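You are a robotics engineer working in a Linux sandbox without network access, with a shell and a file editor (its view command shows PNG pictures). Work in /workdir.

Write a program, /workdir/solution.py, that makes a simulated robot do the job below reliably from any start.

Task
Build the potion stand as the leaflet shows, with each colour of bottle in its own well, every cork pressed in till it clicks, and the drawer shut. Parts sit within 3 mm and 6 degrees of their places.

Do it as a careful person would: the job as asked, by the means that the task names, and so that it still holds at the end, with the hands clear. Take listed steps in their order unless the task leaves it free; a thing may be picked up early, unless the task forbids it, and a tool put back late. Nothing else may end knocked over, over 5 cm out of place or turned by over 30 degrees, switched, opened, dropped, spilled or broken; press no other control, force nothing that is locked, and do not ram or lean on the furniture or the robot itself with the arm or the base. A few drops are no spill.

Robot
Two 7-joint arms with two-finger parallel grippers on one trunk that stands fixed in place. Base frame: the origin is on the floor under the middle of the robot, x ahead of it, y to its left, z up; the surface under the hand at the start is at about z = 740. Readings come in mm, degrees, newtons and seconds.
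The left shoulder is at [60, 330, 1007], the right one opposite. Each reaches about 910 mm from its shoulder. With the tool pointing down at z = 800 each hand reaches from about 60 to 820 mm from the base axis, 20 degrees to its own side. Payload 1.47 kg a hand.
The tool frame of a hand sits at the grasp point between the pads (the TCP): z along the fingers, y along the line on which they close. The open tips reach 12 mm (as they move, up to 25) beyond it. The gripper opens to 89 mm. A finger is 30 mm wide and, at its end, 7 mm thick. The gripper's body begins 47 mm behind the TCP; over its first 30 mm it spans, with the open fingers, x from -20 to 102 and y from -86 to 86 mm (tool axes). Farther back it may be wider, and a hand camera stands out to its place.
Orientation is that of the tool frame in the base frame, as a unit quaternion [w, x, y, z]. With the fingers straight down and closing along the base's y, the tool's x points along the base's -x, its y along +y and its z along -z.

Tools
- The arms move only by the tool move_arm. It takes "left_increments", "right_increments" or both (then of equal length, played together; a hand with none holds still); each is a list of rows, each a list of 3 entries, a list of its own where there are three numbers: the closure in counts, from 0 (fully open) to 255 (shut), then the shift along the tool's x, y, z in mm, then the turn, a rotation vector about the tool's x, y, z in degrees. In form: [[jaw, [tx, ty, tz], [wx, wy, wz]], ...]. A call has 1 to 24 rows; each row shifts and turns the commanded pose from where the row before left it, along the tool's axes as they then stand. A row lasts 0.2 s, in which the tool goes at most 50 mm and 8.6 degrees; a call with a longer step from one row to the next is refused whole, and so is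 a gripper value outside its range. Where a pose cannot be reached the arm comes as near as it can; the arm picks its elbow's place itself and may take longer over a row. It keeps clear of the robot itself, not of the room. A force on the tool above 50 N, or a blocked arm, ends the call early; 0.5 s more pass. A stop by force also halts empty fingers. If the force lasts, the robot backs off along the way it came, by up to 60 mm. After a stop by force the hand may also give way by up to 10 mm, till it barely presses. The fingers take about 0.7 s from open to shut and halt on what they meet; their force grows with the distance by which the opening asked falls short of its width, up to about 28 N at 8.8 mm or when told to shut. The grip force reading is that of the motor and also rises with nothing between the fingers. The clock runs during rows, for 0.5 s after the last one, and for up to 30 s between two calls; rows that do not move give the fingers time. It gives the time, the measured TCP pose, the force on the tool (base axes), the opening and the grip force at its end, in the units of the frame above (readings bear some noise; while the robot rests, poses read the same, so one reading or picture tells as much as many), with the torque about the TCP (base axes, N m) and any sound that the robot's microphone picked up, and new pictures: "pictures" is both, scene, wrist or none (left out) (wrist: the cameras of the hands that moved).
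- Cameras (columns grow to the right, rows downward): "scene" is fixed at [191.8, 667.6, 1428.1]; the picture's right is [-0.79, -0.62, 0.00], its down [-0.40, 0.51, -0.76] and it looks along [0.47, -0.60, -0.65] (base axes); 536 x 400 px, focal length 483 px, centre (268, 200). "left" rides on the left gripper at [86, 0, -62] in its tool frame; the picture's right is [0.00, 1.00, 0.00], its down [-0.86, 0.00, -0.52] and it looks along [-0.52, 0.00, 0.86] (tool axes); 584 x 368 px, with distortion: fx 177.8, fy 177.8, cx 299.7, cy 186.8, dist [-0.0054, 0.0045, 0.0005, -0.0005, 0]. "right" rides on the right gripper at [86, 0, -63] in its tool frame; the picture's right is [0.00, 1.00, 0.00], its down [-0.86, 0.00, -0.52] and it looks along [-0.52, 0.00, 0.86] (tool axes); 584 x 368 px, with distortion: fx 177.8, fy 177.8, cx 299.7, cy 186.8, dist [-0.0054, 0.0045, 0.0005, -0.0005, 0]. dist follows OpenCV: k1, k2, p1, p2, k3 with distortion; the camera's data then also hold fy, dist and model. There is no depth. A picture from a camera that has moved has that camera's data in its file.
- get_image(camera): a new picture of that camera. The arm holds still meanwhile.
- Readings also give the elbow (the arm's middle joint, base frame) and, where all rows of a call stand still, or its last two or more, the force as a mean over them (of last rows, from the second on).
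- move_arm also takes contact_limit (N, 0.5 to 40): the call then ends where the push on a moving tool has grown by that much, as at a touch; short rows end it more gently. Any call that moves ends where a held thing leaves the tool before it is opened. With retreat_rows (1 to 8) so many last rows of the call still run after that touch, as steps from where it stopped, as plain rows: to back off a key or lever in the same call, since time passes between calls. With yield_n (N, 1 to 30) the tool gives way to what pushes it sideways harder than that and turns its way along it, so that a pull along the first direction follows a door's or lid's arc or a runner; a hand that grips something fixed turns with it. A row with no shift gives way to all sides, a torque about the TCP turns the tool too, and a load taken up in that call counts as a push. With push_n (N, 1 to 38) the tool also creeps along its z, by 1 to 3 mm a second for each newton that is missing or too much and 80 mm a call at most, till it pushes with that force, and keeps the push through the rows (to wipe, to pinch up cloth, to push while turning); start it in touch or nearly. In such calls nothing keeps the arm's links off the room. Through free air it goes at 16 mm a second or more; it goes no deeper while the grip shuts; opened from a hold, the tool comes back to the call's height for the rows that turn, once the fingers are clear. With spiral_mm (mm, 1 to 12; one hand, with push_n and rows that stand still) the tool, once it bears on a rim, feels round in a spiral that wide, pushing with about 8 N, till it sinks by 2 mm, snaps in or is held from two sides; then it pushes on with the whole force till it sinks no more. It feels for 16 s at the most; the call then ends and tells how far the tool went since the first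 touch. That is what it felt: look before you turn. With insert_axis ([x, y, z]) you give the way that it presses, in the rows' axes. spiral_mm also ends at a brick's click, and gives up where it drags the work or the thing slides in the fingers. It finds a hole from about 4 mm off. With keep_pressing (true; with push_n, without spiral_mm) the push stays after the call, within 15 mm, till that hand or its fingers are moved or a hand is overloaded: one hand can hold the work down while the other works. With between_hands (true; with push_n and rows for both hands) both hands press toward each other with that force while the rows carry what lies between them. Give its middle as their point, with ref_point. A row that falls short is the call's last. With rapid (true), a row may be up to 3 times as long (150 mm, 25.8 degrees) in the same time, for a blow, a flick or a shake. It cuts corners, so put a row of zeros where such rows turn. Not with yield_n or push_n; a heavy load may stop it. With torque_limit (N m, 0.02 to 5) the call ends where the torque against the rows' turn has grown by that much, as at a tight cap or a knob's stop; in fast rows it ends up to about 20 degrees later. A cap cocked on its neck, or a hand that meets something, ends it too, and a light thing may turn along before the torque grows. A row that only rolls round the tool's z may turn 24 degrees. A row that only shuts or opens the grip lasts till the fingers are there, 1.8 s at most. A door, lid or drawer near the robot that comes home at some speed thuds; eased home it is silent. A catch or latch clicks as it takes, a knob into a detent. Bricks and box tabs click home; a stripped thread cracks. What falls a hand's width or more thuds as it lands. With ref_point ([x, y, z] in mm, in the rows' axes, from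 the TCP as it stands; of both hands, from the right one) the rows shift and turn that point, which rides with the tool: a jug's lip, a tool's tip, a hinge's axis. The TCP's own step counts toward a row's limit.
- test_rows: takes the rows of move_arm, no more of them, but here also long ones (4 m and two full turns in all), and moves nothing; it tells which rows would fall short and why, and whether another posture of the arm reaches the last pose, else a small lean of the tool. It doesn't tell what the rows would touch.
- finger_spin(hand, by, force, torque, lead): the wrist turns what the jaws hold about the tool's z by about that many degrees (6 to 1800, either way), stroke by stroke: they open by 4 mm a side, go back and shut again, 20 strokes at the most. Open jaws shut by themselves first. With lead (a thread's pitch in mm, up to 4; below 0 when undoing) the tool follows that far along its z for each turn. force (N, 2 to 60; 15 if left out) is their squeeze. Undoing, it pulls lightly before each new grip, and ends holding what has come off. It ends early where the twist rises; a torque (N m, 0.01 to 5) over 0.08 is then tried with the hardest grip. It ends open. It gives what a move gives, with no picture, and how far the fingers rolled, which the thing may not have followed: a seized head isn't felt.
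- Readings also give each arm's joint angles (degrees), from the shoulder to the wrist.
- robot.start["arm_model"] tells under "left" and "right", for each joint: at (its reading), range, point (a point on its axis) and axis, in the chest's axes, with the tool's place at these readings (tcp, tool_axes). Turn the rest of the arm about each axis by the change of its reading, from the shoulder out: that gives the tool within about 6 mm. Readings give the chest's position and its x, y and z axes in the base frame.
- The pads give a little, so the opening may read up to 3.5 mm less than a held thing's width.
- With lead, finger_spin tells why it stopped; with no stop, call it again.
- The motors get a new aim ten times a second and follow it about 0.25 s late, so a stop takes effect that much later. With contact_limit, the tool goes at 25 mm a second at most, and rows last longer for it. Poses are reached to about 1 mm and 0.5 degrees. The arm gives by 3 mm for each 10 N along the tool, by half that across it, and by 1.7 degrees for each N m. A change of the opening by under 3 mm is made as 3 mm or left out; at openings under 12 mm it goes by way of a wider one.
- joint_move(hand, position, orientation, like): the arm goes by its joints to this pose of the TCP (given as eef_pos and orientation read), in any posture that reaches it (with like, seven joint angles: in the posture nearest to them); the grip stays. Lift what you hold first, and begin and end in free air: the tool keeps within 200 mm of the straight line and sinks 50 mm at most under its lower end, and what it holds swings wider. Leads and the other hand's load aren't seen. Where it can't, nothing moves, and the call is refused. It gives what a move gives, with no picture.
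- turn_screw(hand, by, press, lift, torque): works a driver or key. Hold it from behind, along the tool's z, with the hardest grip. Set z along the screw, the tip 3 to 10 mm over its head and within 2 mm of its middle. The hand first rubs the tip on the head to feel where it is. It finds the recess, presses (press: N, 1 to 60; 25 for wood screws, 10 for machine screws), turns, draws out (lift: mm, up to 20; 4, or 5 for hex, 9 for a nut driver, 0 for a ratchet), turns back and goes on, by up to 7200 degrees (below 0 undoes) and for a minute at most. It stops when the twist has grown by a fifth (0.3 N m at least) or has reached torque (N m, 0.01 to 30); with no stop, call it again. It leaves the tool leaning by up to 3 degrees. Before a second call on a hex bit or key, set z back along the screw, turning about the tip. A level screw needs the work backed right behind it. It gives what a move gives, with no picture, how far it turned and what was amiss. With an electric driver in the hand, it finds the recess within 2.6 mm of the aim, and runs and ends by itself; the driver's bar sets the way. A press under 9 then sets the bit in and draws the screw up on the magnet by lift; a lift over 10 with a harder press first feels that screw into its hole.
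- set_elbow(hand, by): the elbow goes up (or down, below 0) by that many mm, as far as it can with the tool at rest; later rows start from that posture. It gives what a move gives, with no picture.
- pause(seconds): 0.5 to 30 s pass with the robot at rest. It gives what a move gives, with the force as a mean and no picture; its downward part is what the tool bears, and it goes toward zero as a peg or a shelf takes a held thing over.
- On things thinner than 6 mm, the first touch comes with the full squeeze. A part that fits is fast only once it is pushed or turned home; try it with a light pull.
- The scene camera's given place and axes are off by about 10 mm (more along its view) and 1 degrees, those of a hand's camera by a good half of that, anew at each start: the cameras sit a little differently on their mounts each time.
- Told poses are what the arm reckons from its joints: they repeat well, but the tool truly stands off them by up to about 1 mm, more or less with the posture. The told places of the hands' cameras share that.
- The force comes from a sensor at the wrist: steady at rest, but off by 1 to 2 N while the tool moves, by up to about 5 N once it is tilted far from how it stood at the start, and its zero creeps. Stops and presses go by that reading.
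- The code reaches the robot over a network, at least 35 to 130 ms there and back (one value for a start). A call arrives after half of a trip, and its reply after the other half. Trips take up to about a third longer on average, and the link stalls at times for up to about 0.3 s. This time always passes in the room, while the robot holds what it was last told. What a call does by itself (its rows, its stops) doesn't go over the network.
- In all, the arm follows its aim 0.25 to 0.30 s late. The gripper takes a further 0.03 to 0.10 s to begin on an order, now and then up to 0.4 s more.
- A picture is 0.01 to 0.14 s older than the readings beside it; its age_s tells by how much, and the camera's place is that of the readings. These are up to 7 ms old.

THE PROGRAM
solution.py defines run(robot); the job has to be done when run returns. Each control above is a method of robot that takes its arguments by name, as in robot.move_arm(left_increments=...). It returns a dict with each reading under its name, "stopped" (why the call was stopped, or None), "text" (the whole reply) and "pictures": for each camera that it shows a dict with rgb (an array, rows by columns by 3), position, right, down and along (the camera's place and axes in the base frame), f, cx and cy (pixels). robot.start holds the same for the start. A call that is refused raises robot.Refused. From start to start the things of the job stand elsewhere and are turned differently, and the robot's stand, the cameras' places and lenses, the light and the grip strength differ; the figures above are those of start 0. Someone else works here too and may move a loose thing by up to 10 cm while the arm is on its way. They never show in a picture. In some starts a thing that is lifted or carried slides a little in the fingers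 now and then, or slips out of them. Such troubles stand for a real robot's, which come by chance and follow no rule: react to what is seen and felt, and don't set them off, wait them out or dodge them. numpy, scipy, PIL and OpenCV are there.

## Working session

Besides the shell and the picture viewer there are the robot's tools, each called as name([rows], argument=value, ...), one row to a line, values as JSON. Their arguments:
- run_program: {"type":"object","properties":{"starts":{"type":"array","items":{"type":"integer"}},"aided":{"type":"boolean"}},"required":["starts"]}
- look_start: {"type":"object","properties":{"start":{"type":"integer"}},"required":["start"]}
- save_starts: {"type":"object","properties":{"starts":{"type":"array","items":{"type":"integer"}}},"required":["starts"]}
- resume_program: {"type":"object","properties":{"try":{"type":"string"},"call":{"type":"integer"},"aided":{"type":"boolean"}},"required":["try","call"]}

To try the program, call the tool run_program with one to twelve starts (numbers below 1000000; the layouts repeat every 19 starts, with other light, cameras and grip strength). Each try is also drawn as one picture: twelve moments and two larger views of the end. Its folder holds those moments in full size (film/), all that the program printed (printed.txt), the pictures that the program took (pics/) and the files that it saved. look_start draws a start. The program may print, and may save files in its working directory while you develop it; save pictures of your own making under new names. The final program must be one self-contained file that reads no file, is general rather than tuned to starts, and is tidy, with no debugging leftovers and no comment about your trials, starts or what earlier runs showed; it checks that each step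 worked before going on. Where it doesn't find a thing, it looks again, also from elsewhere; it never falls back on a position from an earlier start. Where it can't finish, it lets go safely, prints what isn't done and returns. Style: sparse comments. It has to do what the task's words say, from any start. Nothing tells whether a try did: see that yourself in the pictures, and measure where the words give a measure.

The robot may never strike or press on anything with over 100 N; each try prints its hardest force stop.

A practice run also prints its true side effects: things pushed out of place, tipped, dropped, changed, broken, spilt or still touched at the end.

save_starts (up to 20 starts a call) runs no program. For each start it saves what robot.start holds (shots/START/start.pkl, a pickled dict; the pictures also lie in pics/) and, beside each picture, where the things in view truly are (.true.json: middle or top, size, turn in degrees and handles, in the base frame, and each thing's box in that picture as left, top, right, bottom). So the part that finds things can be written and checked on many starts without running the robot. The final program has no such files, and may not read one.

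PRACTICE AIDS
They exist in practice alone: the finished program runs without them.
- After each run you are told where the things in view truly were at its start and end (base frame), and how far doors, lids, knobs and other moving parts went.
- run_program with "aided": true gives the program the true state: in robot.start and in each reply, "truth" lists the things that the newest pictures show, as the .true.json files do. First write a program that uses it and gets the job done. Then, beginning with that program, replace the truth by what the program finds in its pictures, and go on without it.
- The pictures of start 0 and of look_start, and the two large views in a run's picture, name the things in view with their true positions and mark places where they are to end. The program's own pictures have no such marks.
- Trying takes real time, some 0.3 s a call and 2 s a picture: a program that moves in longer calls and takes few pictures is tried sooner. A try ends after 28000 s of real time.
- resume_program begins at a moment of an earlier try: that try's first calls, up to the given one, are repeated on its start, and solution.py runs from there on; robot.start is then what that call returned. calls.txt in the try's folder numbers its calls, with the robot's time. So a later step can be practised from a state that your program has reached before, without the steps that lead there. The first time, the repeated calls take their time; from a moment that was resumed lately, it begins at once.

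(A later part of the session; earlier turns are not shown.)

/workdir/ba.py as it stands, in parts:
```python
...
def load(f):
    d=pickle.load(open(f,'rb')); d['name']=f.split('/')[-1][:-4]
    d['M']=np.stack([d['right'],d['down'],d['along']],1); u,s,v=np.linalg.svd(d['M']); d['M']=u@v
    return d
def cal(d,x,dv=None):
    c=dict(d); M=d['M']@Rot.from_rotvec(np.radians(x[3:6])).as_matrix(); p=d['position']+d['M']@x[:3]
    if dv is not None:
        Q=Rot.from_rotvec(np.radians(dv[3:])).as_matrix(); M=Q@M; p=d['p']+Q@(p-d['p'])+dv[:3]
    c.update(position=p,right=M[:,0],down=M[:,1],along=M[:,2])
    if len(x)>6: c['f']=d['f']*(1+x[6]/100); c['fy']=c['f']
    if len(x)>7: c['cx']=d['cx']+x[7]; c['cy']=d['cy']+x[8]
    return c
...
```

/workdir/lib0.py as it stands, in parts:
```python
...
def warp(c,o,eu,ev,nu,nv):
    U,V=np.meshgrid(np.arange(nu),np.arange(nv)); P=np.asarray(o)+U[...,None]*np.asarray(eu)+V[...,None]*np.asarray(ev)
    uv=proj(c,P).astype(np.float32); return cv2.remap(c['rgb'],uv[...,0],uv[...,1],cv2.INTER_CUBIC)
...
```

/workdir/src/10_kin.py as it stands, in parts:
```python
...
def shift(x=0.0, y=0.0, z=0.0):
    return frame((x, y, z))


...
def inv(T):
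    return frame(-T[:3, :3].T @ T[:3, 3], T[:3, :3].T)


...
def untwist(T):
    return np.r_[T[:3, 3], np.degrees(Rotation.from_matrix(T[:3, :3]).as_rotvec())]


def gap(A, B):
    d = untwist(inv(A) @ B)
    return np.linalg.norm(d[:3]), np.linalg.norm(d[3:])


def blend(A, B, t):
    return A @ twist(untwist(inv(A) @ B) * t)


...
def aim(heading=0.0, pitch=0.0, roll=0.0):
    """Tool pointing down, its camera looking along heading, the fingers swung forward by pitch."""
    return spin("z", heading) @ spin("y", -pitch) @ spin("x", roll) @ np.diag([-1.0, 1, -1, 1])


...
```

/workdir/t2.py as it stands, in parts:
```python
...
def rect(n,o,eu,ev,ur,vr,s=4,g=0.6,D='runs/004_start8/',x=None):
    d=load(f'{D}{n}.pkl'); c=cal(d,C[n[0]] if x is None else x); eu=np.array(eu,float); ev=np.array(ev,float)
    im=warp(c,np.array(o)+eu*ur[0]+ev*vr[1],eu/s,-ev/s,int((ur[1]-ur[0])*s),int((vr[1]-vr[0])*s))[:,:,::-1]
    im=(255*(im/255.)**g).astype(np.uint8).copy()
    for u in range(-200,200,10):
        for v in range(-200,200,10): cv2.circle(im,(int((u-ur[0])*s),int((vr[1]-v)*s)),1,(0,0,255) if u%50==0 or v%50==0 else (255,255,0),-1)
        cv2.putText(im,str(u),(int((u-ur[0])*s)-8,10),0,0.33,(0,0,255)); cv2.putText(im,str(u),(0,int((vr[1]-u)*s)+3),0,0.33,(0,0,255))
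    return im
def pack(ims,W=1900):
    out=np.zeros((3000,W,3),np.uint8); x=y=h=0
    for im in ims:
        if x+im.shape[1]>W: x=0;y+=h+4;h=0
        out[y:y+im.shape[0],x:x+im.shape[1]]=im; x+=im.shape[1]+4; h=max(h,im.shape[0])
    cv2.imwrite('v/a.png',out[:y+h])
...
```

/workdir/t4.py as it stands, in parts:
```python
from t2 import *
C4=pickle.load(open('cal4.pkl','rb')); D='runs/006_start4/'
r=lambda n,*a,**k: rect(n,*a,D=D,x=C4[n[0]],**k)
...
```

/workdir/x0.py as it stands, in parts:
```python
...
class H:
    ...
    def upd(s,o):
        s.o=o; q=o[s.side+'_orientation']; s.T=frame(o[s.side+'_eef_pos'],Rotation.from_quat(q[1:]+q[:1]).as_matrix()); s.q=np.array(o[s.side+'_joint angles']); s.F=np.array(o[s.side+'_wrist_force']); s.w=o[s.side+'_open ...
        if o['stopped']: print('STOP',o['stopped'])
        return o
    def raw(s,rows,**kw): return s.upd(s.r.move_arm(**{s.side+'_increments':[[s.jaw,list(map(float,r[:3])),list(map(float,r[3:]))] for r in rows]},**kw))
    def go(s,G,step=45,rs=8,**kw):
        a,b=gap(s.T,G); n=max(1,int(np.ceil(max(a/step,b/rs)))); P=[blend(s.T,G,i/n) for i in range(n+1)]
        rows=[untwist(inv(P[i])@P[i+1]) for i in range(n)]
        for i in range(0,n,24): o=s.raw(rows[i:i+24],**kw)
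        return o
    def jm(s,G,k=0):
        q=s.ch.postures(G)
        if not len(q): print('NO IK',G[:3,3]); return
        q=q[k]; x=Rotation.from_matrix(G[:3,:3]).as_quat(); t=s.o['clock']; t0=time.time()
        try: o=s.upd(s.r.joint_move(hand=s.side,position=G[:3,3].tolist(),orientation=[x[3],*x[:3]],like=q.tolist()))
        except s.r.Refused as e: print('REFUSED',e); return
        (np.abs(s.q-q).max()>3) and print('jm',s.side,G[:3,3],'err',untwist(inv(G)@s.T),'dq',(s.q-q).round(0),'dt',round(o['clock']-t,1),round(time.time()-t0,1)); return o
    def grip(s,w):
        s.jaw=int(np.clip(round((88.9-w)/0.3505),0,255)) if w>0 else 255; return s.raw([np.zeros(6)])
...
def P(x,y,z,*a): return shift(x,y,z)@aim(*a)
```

View /workdir/v/a.png

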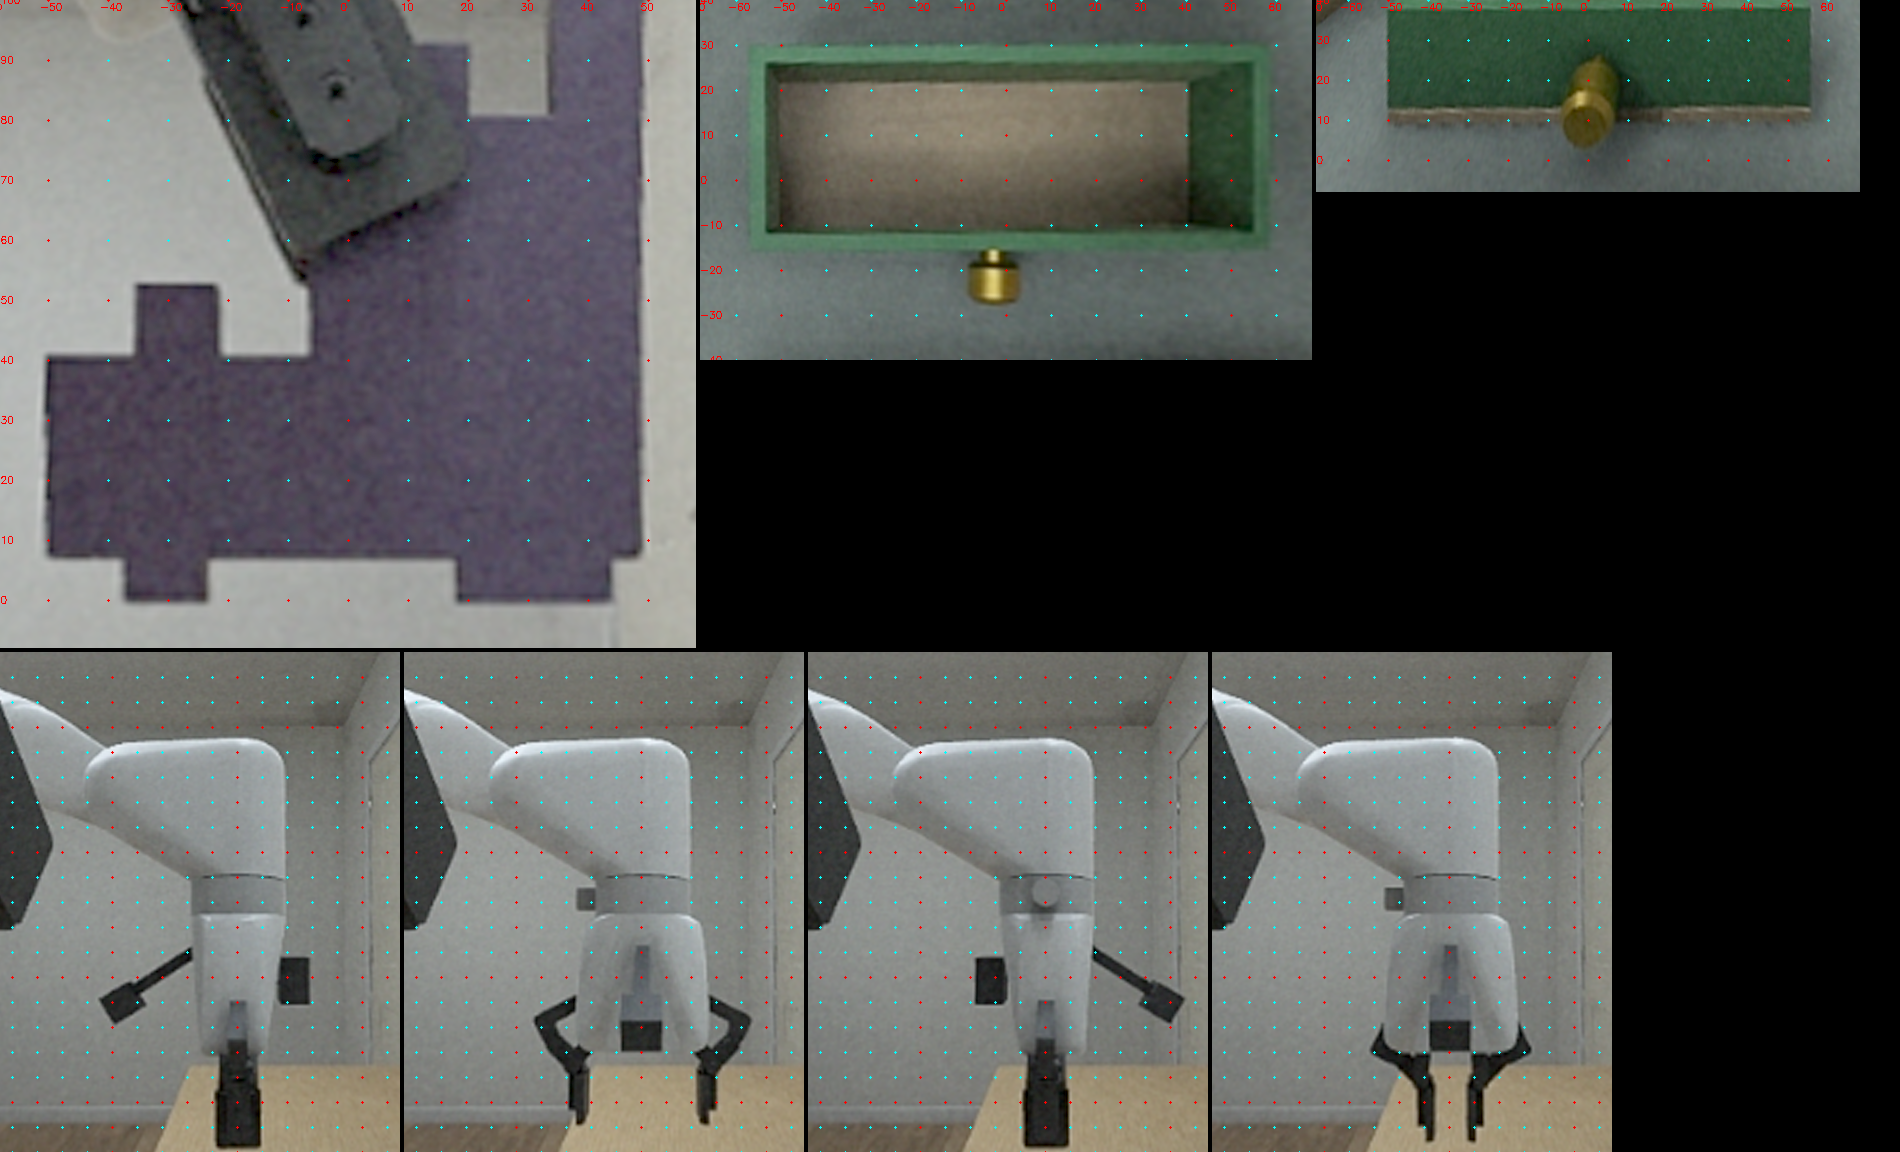

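```bash
cd /workdir
cat > solution.py <<'E'
exec(open('/workdir/x0.py').read())
def run(robot):
    L=H(robot,'left'); Q=H(robot,'right')
    Q.jm(P(450,-330,1050,-20,0))
    g=shift(6,0,62)@aim(0,25)@shift(0,0,-25)
    G=shift(662.3,158,746)@g
    L.grip(24); L.jm(shift(0,0,150)@G); L.go(G); L.grip(0)
    g=inv(shift(662.3,158,746))@L.T
    L.go(shift(0,0,30)@G,step=6); L.go(shift(0,0,60)@G,step=20)
    S=shift(632.3,85,758)   # tab bottoms on the base top
    L.jm(shift(0,0,50)@S@g); C=shift(0,0,50)@S@g
    def to(T,step=45,**kw):
        nonlocal C
        a,b=gap(C,T); n=max(1,int(np.ceil(a/step))); Ps=[blend(C,T,i/n) for i in range(n+1)]
        o=L.raw([untwist(inv(Ps[i])@Ps[i+1]) for i in range(n)],**kw); C=T.copy()
        return o
    rel=lambda: untwist(inv(S)@L.T@inv(g))
    def sync():
        nonlocal C
        C=L.T.copy()
    for dx,dy in [(0,0),(0,.5),(0,-.5),(0,1),(0,-1),(.5,0),(-.5,0),(1,0),(-1,0),(0,1.5),(0,-1.5),(1.5,0),(-1.5,0)]:
        to(shift(dx,dy,3)@S@g); a=rel(); F=L.F
        o=to(shift(dx,dy,-4)@S@g,step=1,contact_limit=4)
        print(dx,dy,a[:3],'->',rel(),L.F-F)
        if o['stopped']: sync()
        to(shift(0,0,5)@C); print('   up',untwist(inv(C)@L.T)[:3])
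    for dx,dy in [(1.5,1.5),(-1,-1.5)]:
        to(shift(dx,dy,1)@S@g)
        ax=(C[:3,:3].T@[0,0,-1]).tolist()
        o=L.raw([np.zeros(6)]*5,push_n=10,spiral_mm=4,insert_axis=ax); print(o['text'][:400].split('clock')[0],[l for l in o['text'].split('\n') if not l.startswith(('left_','right_','chest'))]); print(rel(),L.F); sync()
        to(shift(0,0,12)@C,step=3); print('   up',untwist(inv(C)@L.T)[:3],L.F)
E
sed -i "s/if o\['stopped'\]: print('STOP',o\['stopped'\])/if o['stopped']: print('STOP',o['stopped'][:60],end=' ')/" x0.py
```

```text
(no output)
```

run_program(starts=[4])

```text
start 4: the program ran to its end; ended at 103 s after 53 calls; force stops 0; side effects: shelf kit side0 is still touched; picture: runs/007_start4/film.png
truly, at the start (base frame, mm): potion stand base middle [632.0, 23.0, 757.0], turned -90.0 degrees; stepped side middle [662.0, 158.0, 830.0], turned 0.0 degrees; stepped side middle [663.0, -112.0, 830.0], turned 0.0 degrees; three-well shelf middle [488.0, -237.0, 760.0], turned -90.0 degrees; two-well shelf middle [563.0, -237.0, 760.0], turned -90.0 degrees; potions sign middle [713.0, -232.0, 766.0], turned -90.0 degrees; herb drawer middle [638.0, -232.0, 762.0], turned -90.0 degrees; potion bottle middle [438.0, 343.0, 769.0], turned -179.0 degrees; potion bottle middle [720.0, 216.0, 769.0], turned -12.0 degrees; potion bottle middle [570.0, 416.0, 751.0], turned 176.0 degrees; potion bottle middle [449.0, 185.0, 769.0], turned -175.0 degrees; potion bottle middle [557.0, 145.0, 769.0], turned 36.0 degrees; cork middle [505.0, 357.0, 753.0], turned -61.0 degrees; cork middle [438.0, 147.0, 753.0], turned -66.0 degrees; cork middle [700.0, 404.0, 747.0], turned 59.0 degrees; cork middle [492.0, 236.0, 753.0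], turned -17.0 degrees
truly, at the end (base frame, mm): potion stand base middle [628.0, 27.0, 757.0], turned -92.0 degrees; stepped side middle [632.0, 89.0, 842.0], turned -2.0 degrees; stepped side middle [663.0, -112.0, 830.0], turned 0.0 degrees; three-well shelf middle [488.0, -237.0, 760.0], turned -90.0 degrees; two-well shelf middle [563.0, -237.0, 760.0], turned -90.0 degrees; potions sign middle [713.0, -232.0, 766.0], turned -90.0 degrees; herb drawer middle [638.0, -232.0, 762.0], turned -90.0 degrees; potion bottle middle [438.0, 344.0, 769.0], turned -179.0 degrees; potion bottle middle [720.0, 216.0, 769.0], turned -12.0 degrees; potion bottle middle [570.0, 416.0, 751.0], turned 176.0 degrees; potion bottle middle [449.0, 186.0, 769.0], turned -175.0 degrees; potion bottle middle [557.0, 145.0, 769.0], turned 36.0 degrees; cork middle [505.0, 357.0, 753.0], turned -61.0 degrees; cork middle [438.0, 147.0, 753.0], turned -66.0 degrees; cork middle [700.0, 404.0, 747.0], turned 59.0 degrees; cork middle [492.0, 236.0, 754.0], turned -17.0 degrees
0 0 [-0.3  -0.13  3.81] -> [-0.3   0.17 -4.59  0.11 -0.14  0.02] [ 0.   0.  -0.1]
   up [ 0.31 -0.   -0.04]
0 0.5 [-0.2  -0.23  2.71] -> [-0.4   0.17 -4.09  0.11 -0.14  0.02] [ 0.  -0.4  0.5]
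   up [ 1.01 -0.2   0.52]
STOP stopped in row 7 (left hand): the force on the tool changed  0 -0.5 [ 0.4  -0.63  2.51] -> [-0.5   0.21  0.6   0.2  -0.    0.16] [0.  0.3 0.1]
   up [ 0.33 -0.8  -0.71]
0 1 [-0.2   0.41  3.6 ] -> [-0.2   0.37 -3.39  0.11 -0.14  0.02] [-0.2 -0.4  0.1]
   up [ 0.54 -0.5  -0.25]
STOP stopped in row 6 (left hand): the force on the tool changed  0 -1 [-0.6  -1.23  3.11] -> [-0.5  -1.33  1.7   0.11 -0.    0.02] [0.2 0.1 0.5]
   up [ 0.1   0.2  -0.27]
STOP stopped in row 6 (left hand): the force on the tool changed  0.5 0 [ 1.37 -0.4   3.32] -> [ 1.17 -0.61  1.62 -0.34 -0.25 -0.07] [-0.1  0.3  0.4]
   up [-0.04  0.2  -0.32]
-0.5 0 [-0.9   0.27  3.5 ] -> [-0.6   0.27 -4.1   0.11 -0.    0.02] [ 0.  -0.1 -0.1]
   up [-0.17 -0.1  -0.36]
1 0 [0.9  0.11 3.2 ] -> [-0.1   0.37 -4.    0.11 -0.    0.02] [-0.2 -0.1  0.2]
   up [ 0.61  0.3  -0.83]
STOP stopped in row 7 (left hand): the force on the tool changed  -1 0 [-1.5   0.37  3.4 ] -> [-1.63  0.77  0.38  0.11  0.22  0.02] [-0.5  0.2 -0.2]
   up [ 0.33 -0.9  -0.7 ]
STOP stopped in row 7 (left hand): the force on the tool changed  0 1.5 [-0.5   1.17  3.9 ] -> [-0.1   0.67  1.9   0.11 -0.    0.02] [ 0.1 -0.1  0.8]
   up [0.23 0.5  0.01]
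STOP stopped in row 3 (left hand): the force on the tool changed  0 -1.5 [-0.5  -0.13  2.2 ] -> [ 0.03 -0.9   1.49  0.14  0.11 -0.09] [-0.2 -0.1  0.4]
   up [-0.12  0.1  -0.27]
STOP stopped in row 6 (left hand): the force on the tool changed  1.5 0 [ 1.27 -0.61  3.42] -> [ 1.47 -0.31  1.82 -0.34 -0.25 -0.07] [0.  0.1 0.9]
   up [-0.13 -0.3  -0.27]
-1.5 0 [-1.2  -0.23  3.2 ] -> [-1.9   0.64 -3.8   0.09 -0.    0.14] [0.1 0.1 0.2]
   up [0.35 0.7  0.28]
 ['clock: 81.2', "left joints allow a turn about the tool's z of: [60.0, -360.0]", 'the left tool went since the first touch: [0.4, 0.6, -0.6]']
[ 2.47  2.04 -6.34  0.09 -0.58  0.14] [-1.3  1.9  8.4]
   up [4.75 0.59 6.05] [-0.6  0.4 -0.7]
 ['clock: 101.0', "left joints allow a turn about the tool's z of: [60.0, -360.0]", 'the left tool went since the first touch: [1.1, 1.1, -0.7]']
[-1.63 -0.25 -6.52 -0.33  0.22 -1.71] [-3.2 -0.2  7.7]
   up [2.   4.17 6.2 ] [-0.6  0.8 -0.8]
```

```bash
cd /workdir; cat runs/007_start4/printed.txt | head -24
```

```text
0 0 [-0.3  -0.13  3.81] -> [-0.3   0.17 -4.59  0.11 -0.14  0.02] [ 0.   0.  -0.1]
   up [ 0.31 -0.   -0.04]
0 0.5 [-0.2  -0.23  2.71] -> [-0.4   0.17 -4.09  0.11 -0.14  0.02] [ 0.  -0.4  0.5]
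   up [ 1.01 -0.2   0.52]
STOP stopped in row 7 (left hand): the force on the tool changed  0 -0.5 [ 0.4  -0.63  2.51] -> [-0.5   0.21  0.6   0.2  -0.    0.16] [0.  0.3 0.1]
   up [ 0.33 -0.8  -0.71]
0 1 [-0.2   0.41  3.6 ] -> [-0.2   0.37 -3.39  0.11 -0.14  0.02] [-0.2 -0.4  0.1]
   up [ 0.54 -0.5  -0.25]
STOP stopped in row 6 (left hand): the force on the tool changed  0 -1 [-0.6  -1.23  3.11] -> [-0.5  -1.33  1.7   0.11 -0.    0.02] [0.2 0.1 0.5]
   up [ 0.1   0.2  -0.27]
STOP stopped in row 6 (left hand): the force on the tool changed  0.5 0 [ 1.37 -0.4   3.32] -> [ 1.17 -0.61  1.62 -0.34 -0.25 -0.07] [-0.1  0.3  0.4]
   up [-0.04  0.2  -0.32]
-0.5 0 [-0.9   0.27  3.5 ] -> [-0.6   0.27 -4.1   0.11 -0.    0.02] [ 0.  -0.1 -0.1]
   up [-0.17 -0.1  -0.36]
1 0 [0.9  0.11 3.2 ] -> [-0.1   0.37 -4.    0.11 -0.    0.02] [-0.2 -0.1  0.2]
   up [ 0.61  0.3  -0.83]
STOP stopped in row 7 (left hand): the force on the tool changed  -1 0 [-1.5   0.37  3.4 ] -> [-1.63  0.77  0.38  0.11  0.22  0.02] [-0.5  0.2 -0.2]
   up [ 0.33 -0.9  -0.7 ]
STOP stopped in row 7 (left hand): the force on the tool changed  0 1.5 [-0.5   1.17  3.9 ] -> [-0.1   0.67  1.9   0.11 -0.    0.02] [ 0.1 -0.1  0.8]
   up [0.23 0.5  0.01]
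STOP stopped in row 3 (left hand): the force on the tool changed  0 -1.5 [-0.5  -0.13  2.2 ] -> [ 0.03 -0.9   1.49  0.14  0.11 -0.09] [-0.2 -0.1  0.4]
   up [-0.12  0.1  -0.27]
STOP stopped in row 6 (left hand): the force on the tool changed  1.5 0 [ 1.27 -0.61  3.42] -> [ 1.47 -0.31  1.82 -0.34 -0.25 -0.07] [0.  0.1 0.9]
   up [-0.13 -0.3  -0.27]
```

```bash
cd /workdir
cat > t5.py <<'E'
from t2 import *
C4=pickle.load(open('cal4.pkl','rb')); D='runs/006_start4/'
r=lambda n,*a,**k: rect(n,*a,D=D,x=C4[n[0]],**k)
X,Y,Z=np.eye(3); B=np.array([632.3,23.2,0])
def big(n,z,ur,vr,s):
    d=load(D+n+'.pkl'); c=cal(d,C4[n[0]])
    im=warp(c,B+[vr[1],-ur[0],z],-Y/s,-X/s,int((ur[1]-ur[0])*s),int((vr[1]-vr[0])*s))[:,:,::-1]; im=(255*(im/255.)**.8).astype(np.uint8).copy()
    for u in range(-500,500,50):
        for v in range(-500,500,50): cv2.circle(im,(int((u-ur[0])*s),int((vr[1]-v)*s)),1,(0,0,255),-1)
        cv2.putText(im,str(-u),(int((u-ur[0])*s)-8,10),0,0.33,(0,0,255)); cv2.putText(im,str(u),(0,int((vr[1]-u)*s)+3),0,0.33,(0,0,255))
    return im
pack([big('Lb2',749,(-420,0),(-290,350),1.4),big('Rb6',746,(0,420),(-290,350),1.4),big('Rd2',755,(100,400),(-120,130),2.2),r('Rs1',[662.3,150,746],X,Z,(-70,70),(-10,30),4,.8),r('Ls2',[607,158.2,746],-Y,Z,(-30,30),(-10,30),4,.8)])
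E
python t5.py
```

```text
(no output)
```

View /workdir/v/a.png

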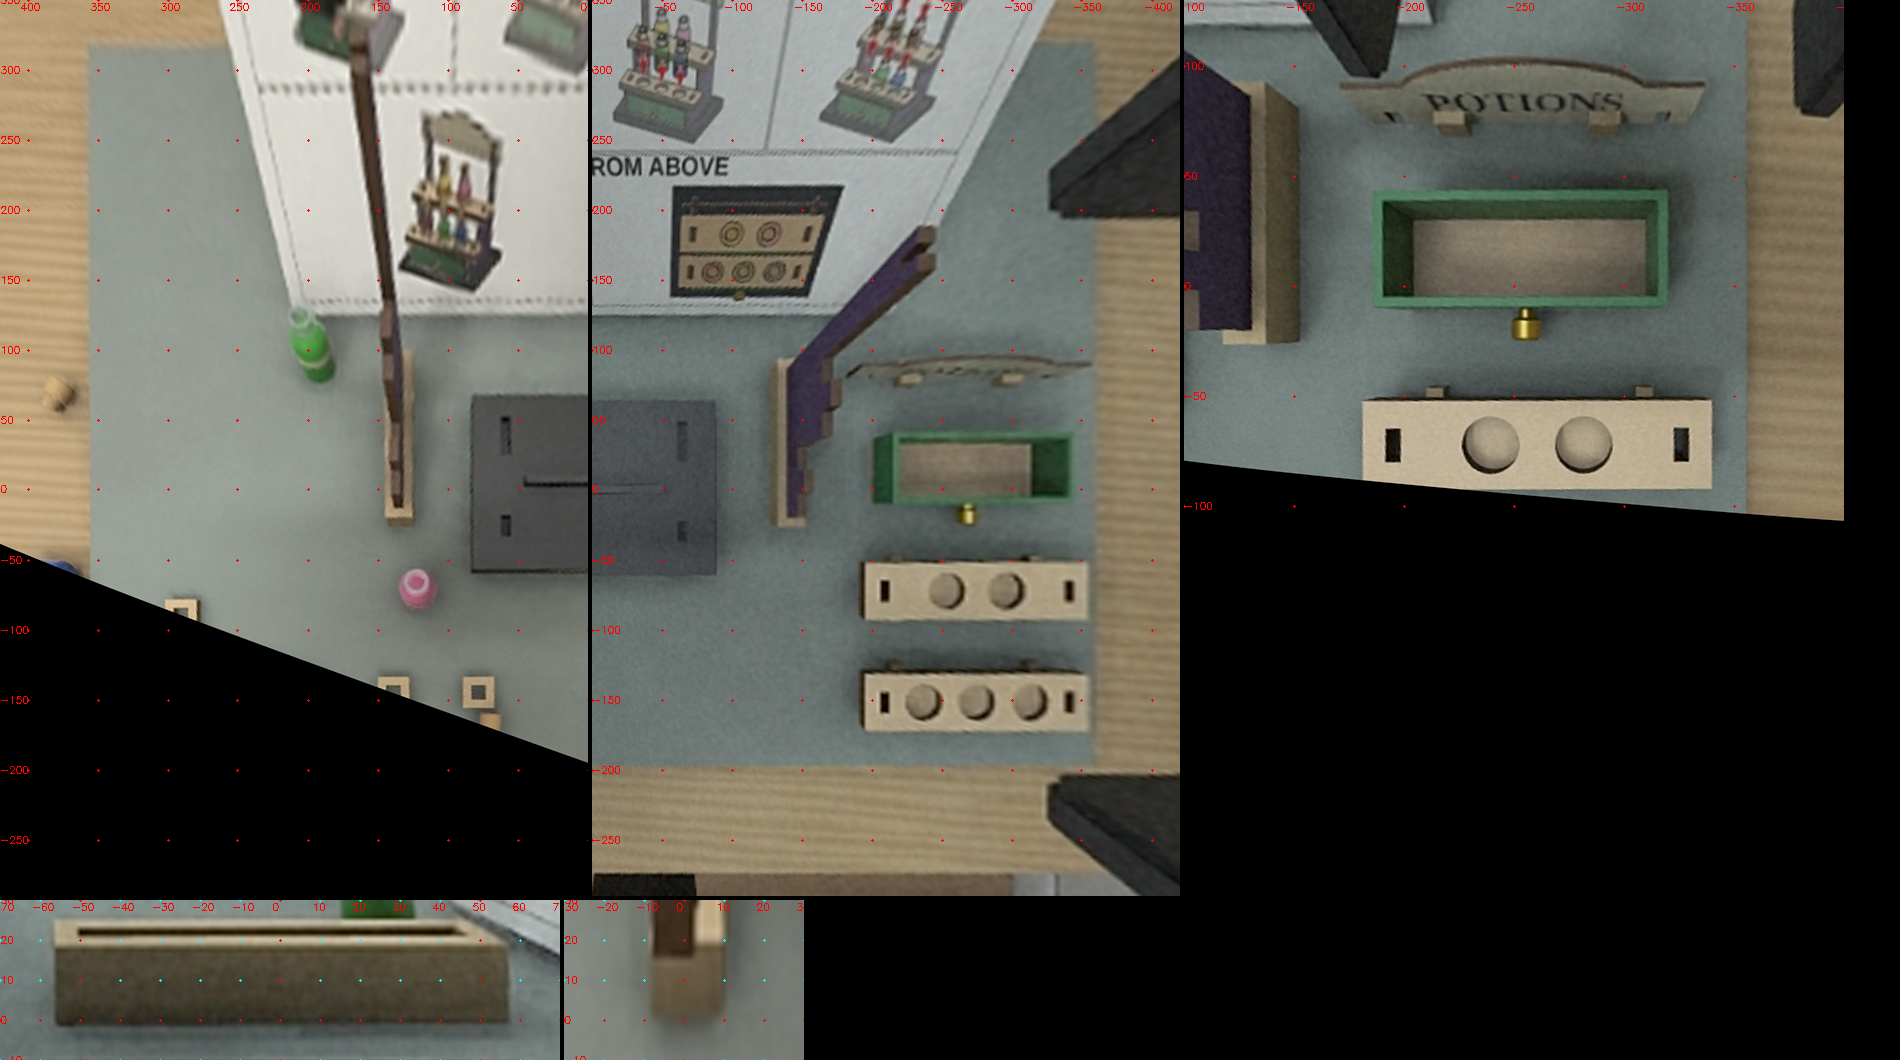

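```bash
cd /workdir && ls && cat src/10_kin.py
```

```text
__pycache__
ba.py
cal4.pkl
cal8.pkl
lib0.py
mont.py
pics
runs
shots
show.py
solution.py
src
start0
t1.py
t2.py
t3.py
t4.py
t5.py
v
x0.py
import numpy as np
import cv2
from scipy.spatial.transform import Rotation


# ---------------------------------------------------------------- frames

def turn(axis, degrees):
    v = np.eye(3)["xyz".index(axis)] if isinstance(axis, str) else np.asarray(axis, float)
    return Rotation.from_rotvec(v * np.radians(degrees)).as_matrix()


def frame(p=(0, 0, 0), R=None):
    T = np.eye(4)
    T[:3, 3] = p
    if R is not None:
        T[:3, :3] = R
    return T


def shift(x=0.0, y=0.0, z=0.0):
    return frame((x, y, z))


def spin(axis, degrees):
    return frame(R=turn(axis, degrees))


def inv(T):
    return frame(-T[:3, :3].T @ T[:3, 3], T[:3, :3].T)


def carry(T, P):
    return np.asarray(P, float) @ T[:3, :3].T + T[:3, 3]


def twist(x):
    return frame(x[:3], Rotation.from_rotvec(np.radians(x[3:6])).as_matrix())


def untwist(T):
    return np.r_[T[:3, 3], np.degrees(Rotation.from_matrix(T[:3, :3]).as_rotvec())]


def gap(A, B):
    d = untwist(inv(A) @ B)
    return np.linalg.norm(d[:3]), np.linalg.norm(d[3:])


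def blend(A, B, t):
    return A @ twist(untwist(inv(A) @ B) * t)


def unit(v):
    v = np.asarray(v, float)
    return v / np.maximum(np.linalg.norm(v, axis=-1, keepdims=True), 1e-9)


def yaw_of(T):
    return np.degrees(np.arctan2(T[1, 0], T[0, 0]))


def aim(heading=0.0, pitch=0.0, roll=0.0):
    """Tool pointing down, its camera looking along heading, the fingers swung forward by pitch."""
    return spin("z", heading) @ spin("y", -pitch) @ spin("x", roll) @ np.diag([-1.0, 1, -1, 1])


# ---------------------------------------------------------------- arm kinematics

class Chain:
    def __init__(self, start, side):
        m = start["arm_model"][side]
        chest = frame(start["chest position"], np.array(start["chest axes"]).T)
        self.zero = np.array(m["at"])
        self.low, self.high = np.array(m["range"]).T
        self.points = carry(chest, m["point"])
        self.axes = unit(np.array(m["axis"]) @ chest[:3, :3].T)
        self.tool = chest @ frame(m["tcp"], Rotation.from_matrix(np.array(m["tool_axes"]).T).as_matrix())
        self.cross = [np.cross(np.eye(3), a) for a in self.axes]

    def forward(self, q):
        """Tool poses, joint points and joint axes for rows of joint angles."""
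        angle = np.radians(np.atleast_2d(q) - self.zero)[..., None, None]
        R, p = np.eye(3)[None], np.zeros((len(angle), 3))
        points, axes = np.empty((2, len(angle), 7, 3))
        for j, K in enumerate(self.cross):
            points[:, j], axes[:, j] = R @ self.points[j] + p, R @ self.axes[j]
            R = R @ (np.eye(3) + np.sin(angle[:, j]) * K + (1 - np.cos(angle[:, j])) * (K @ K))
            p = points[:, j] - R @ self.points[j]
        T = np.tile(np.eye(4), (len(angle), 1, 1))
        T[:, :3, :3], T[:, :3, 3] = R @ self.tool[:3, :3], R @ self.tool[:3, 3] + p
        return T, points, axes

    def solve(self, goal, q, rounds=40, upright=0.0, margin=6.0):
        """Damped least squares from the seeds q; upright draws the elbow to the top."""
        q = np.array(np.atleast_2d(q), float)
        goal = np.broadcast_to(goal, (len(q), 4, 4))
        low, high = self.low + margin, self.high - margin
        for k in range(rounds + 1):
            T, points, axes = self.forward(q)
            spun = Rotation.from_matrix(goal[:, :3, :3] @ T[:, :3, :3].transpose(0, 2, 1)).as_rotvec()
            e = np.c_[(goal[:, :3, 3] - T[:, :3, 3]) / 300, spun]
            miss = np.linalg.norm(e, axis=1)
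            if k == rounds or (not upright and miss.max() < 1e-3):
                return q, miss < 4e-3
            J = np.concatenate([np.cross(axes, T[:, None, :3, 3] - points) / 300, axes], 2)
            e *= np.minimum(1, 0.5 / np.maximum(miss, 1e-9))[:, None]
            want = np.zeros_like(q)
            if k < rounds - 6:
                want[:, 2] = -upright * np.radians(q[:, 2])
            for _ in range(2):
                rest = e - np.einsum("nji,nj->ni", J, want)
                normal = J.transpose(0, 2, 1) @ J + (1e-4 + 0.02 * np.minimum(miss, 0.5))[:, None, None] * np.eye(6)
                step = want + (J @ np.linalg.solve(normal, rest[..., None]))[..., 0]
                stuck = ((q <= low) & (step < 0)) | ((q >= high) & (step > 0))
                if not stuck.any():
                    break
                J, want = J * ~stuck[..., None], want * ~stuck
            q = np.clip(q + np.degrees(step), low, high)

    def postures(self, goal):
        """Joint angles that reach goal, the most natural first."""
        d = goal[:3, 3] - 200 * goal[:3, 2] - self.points[0]
        bearing = np.degrees(np.arctan2(d[1], d[0])) * self.axes[0, 2]
        seeds = [[bearing, 5, 0, 100, j5, j6, j7] for j7 in (-150, -50, 50, 150)
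                 for j5, j6 in ((0, 80), (70, 70), (-70, 70), (0, -40))]
        q, ok = self.solve(goal, seeds, upright=0.5)
        q = q[ok]
        q = q[np.argsort(self.strain(q))]
        keep = [i for i in range(len(q)) if i == 0 or np.abs(q[:i] - q[i]).max(1).min() > 15]
        return q[keep]

    def strain(self, q):
        q = np.atleast_2d(q)
        near_limit = np.maximum(0, 20 - np.minimum(q - self.low, self.high - q)).sum(1)
        straight = np.maximum(0, 35 - q[:, 3]) + np.maximum(0, 20 - np.abs(q[:, 5]))
        return np.abs(q[:, 2]) / 30 + np.abs(q[:, 4]) / 120 + (near_limit + straight) / 15
```

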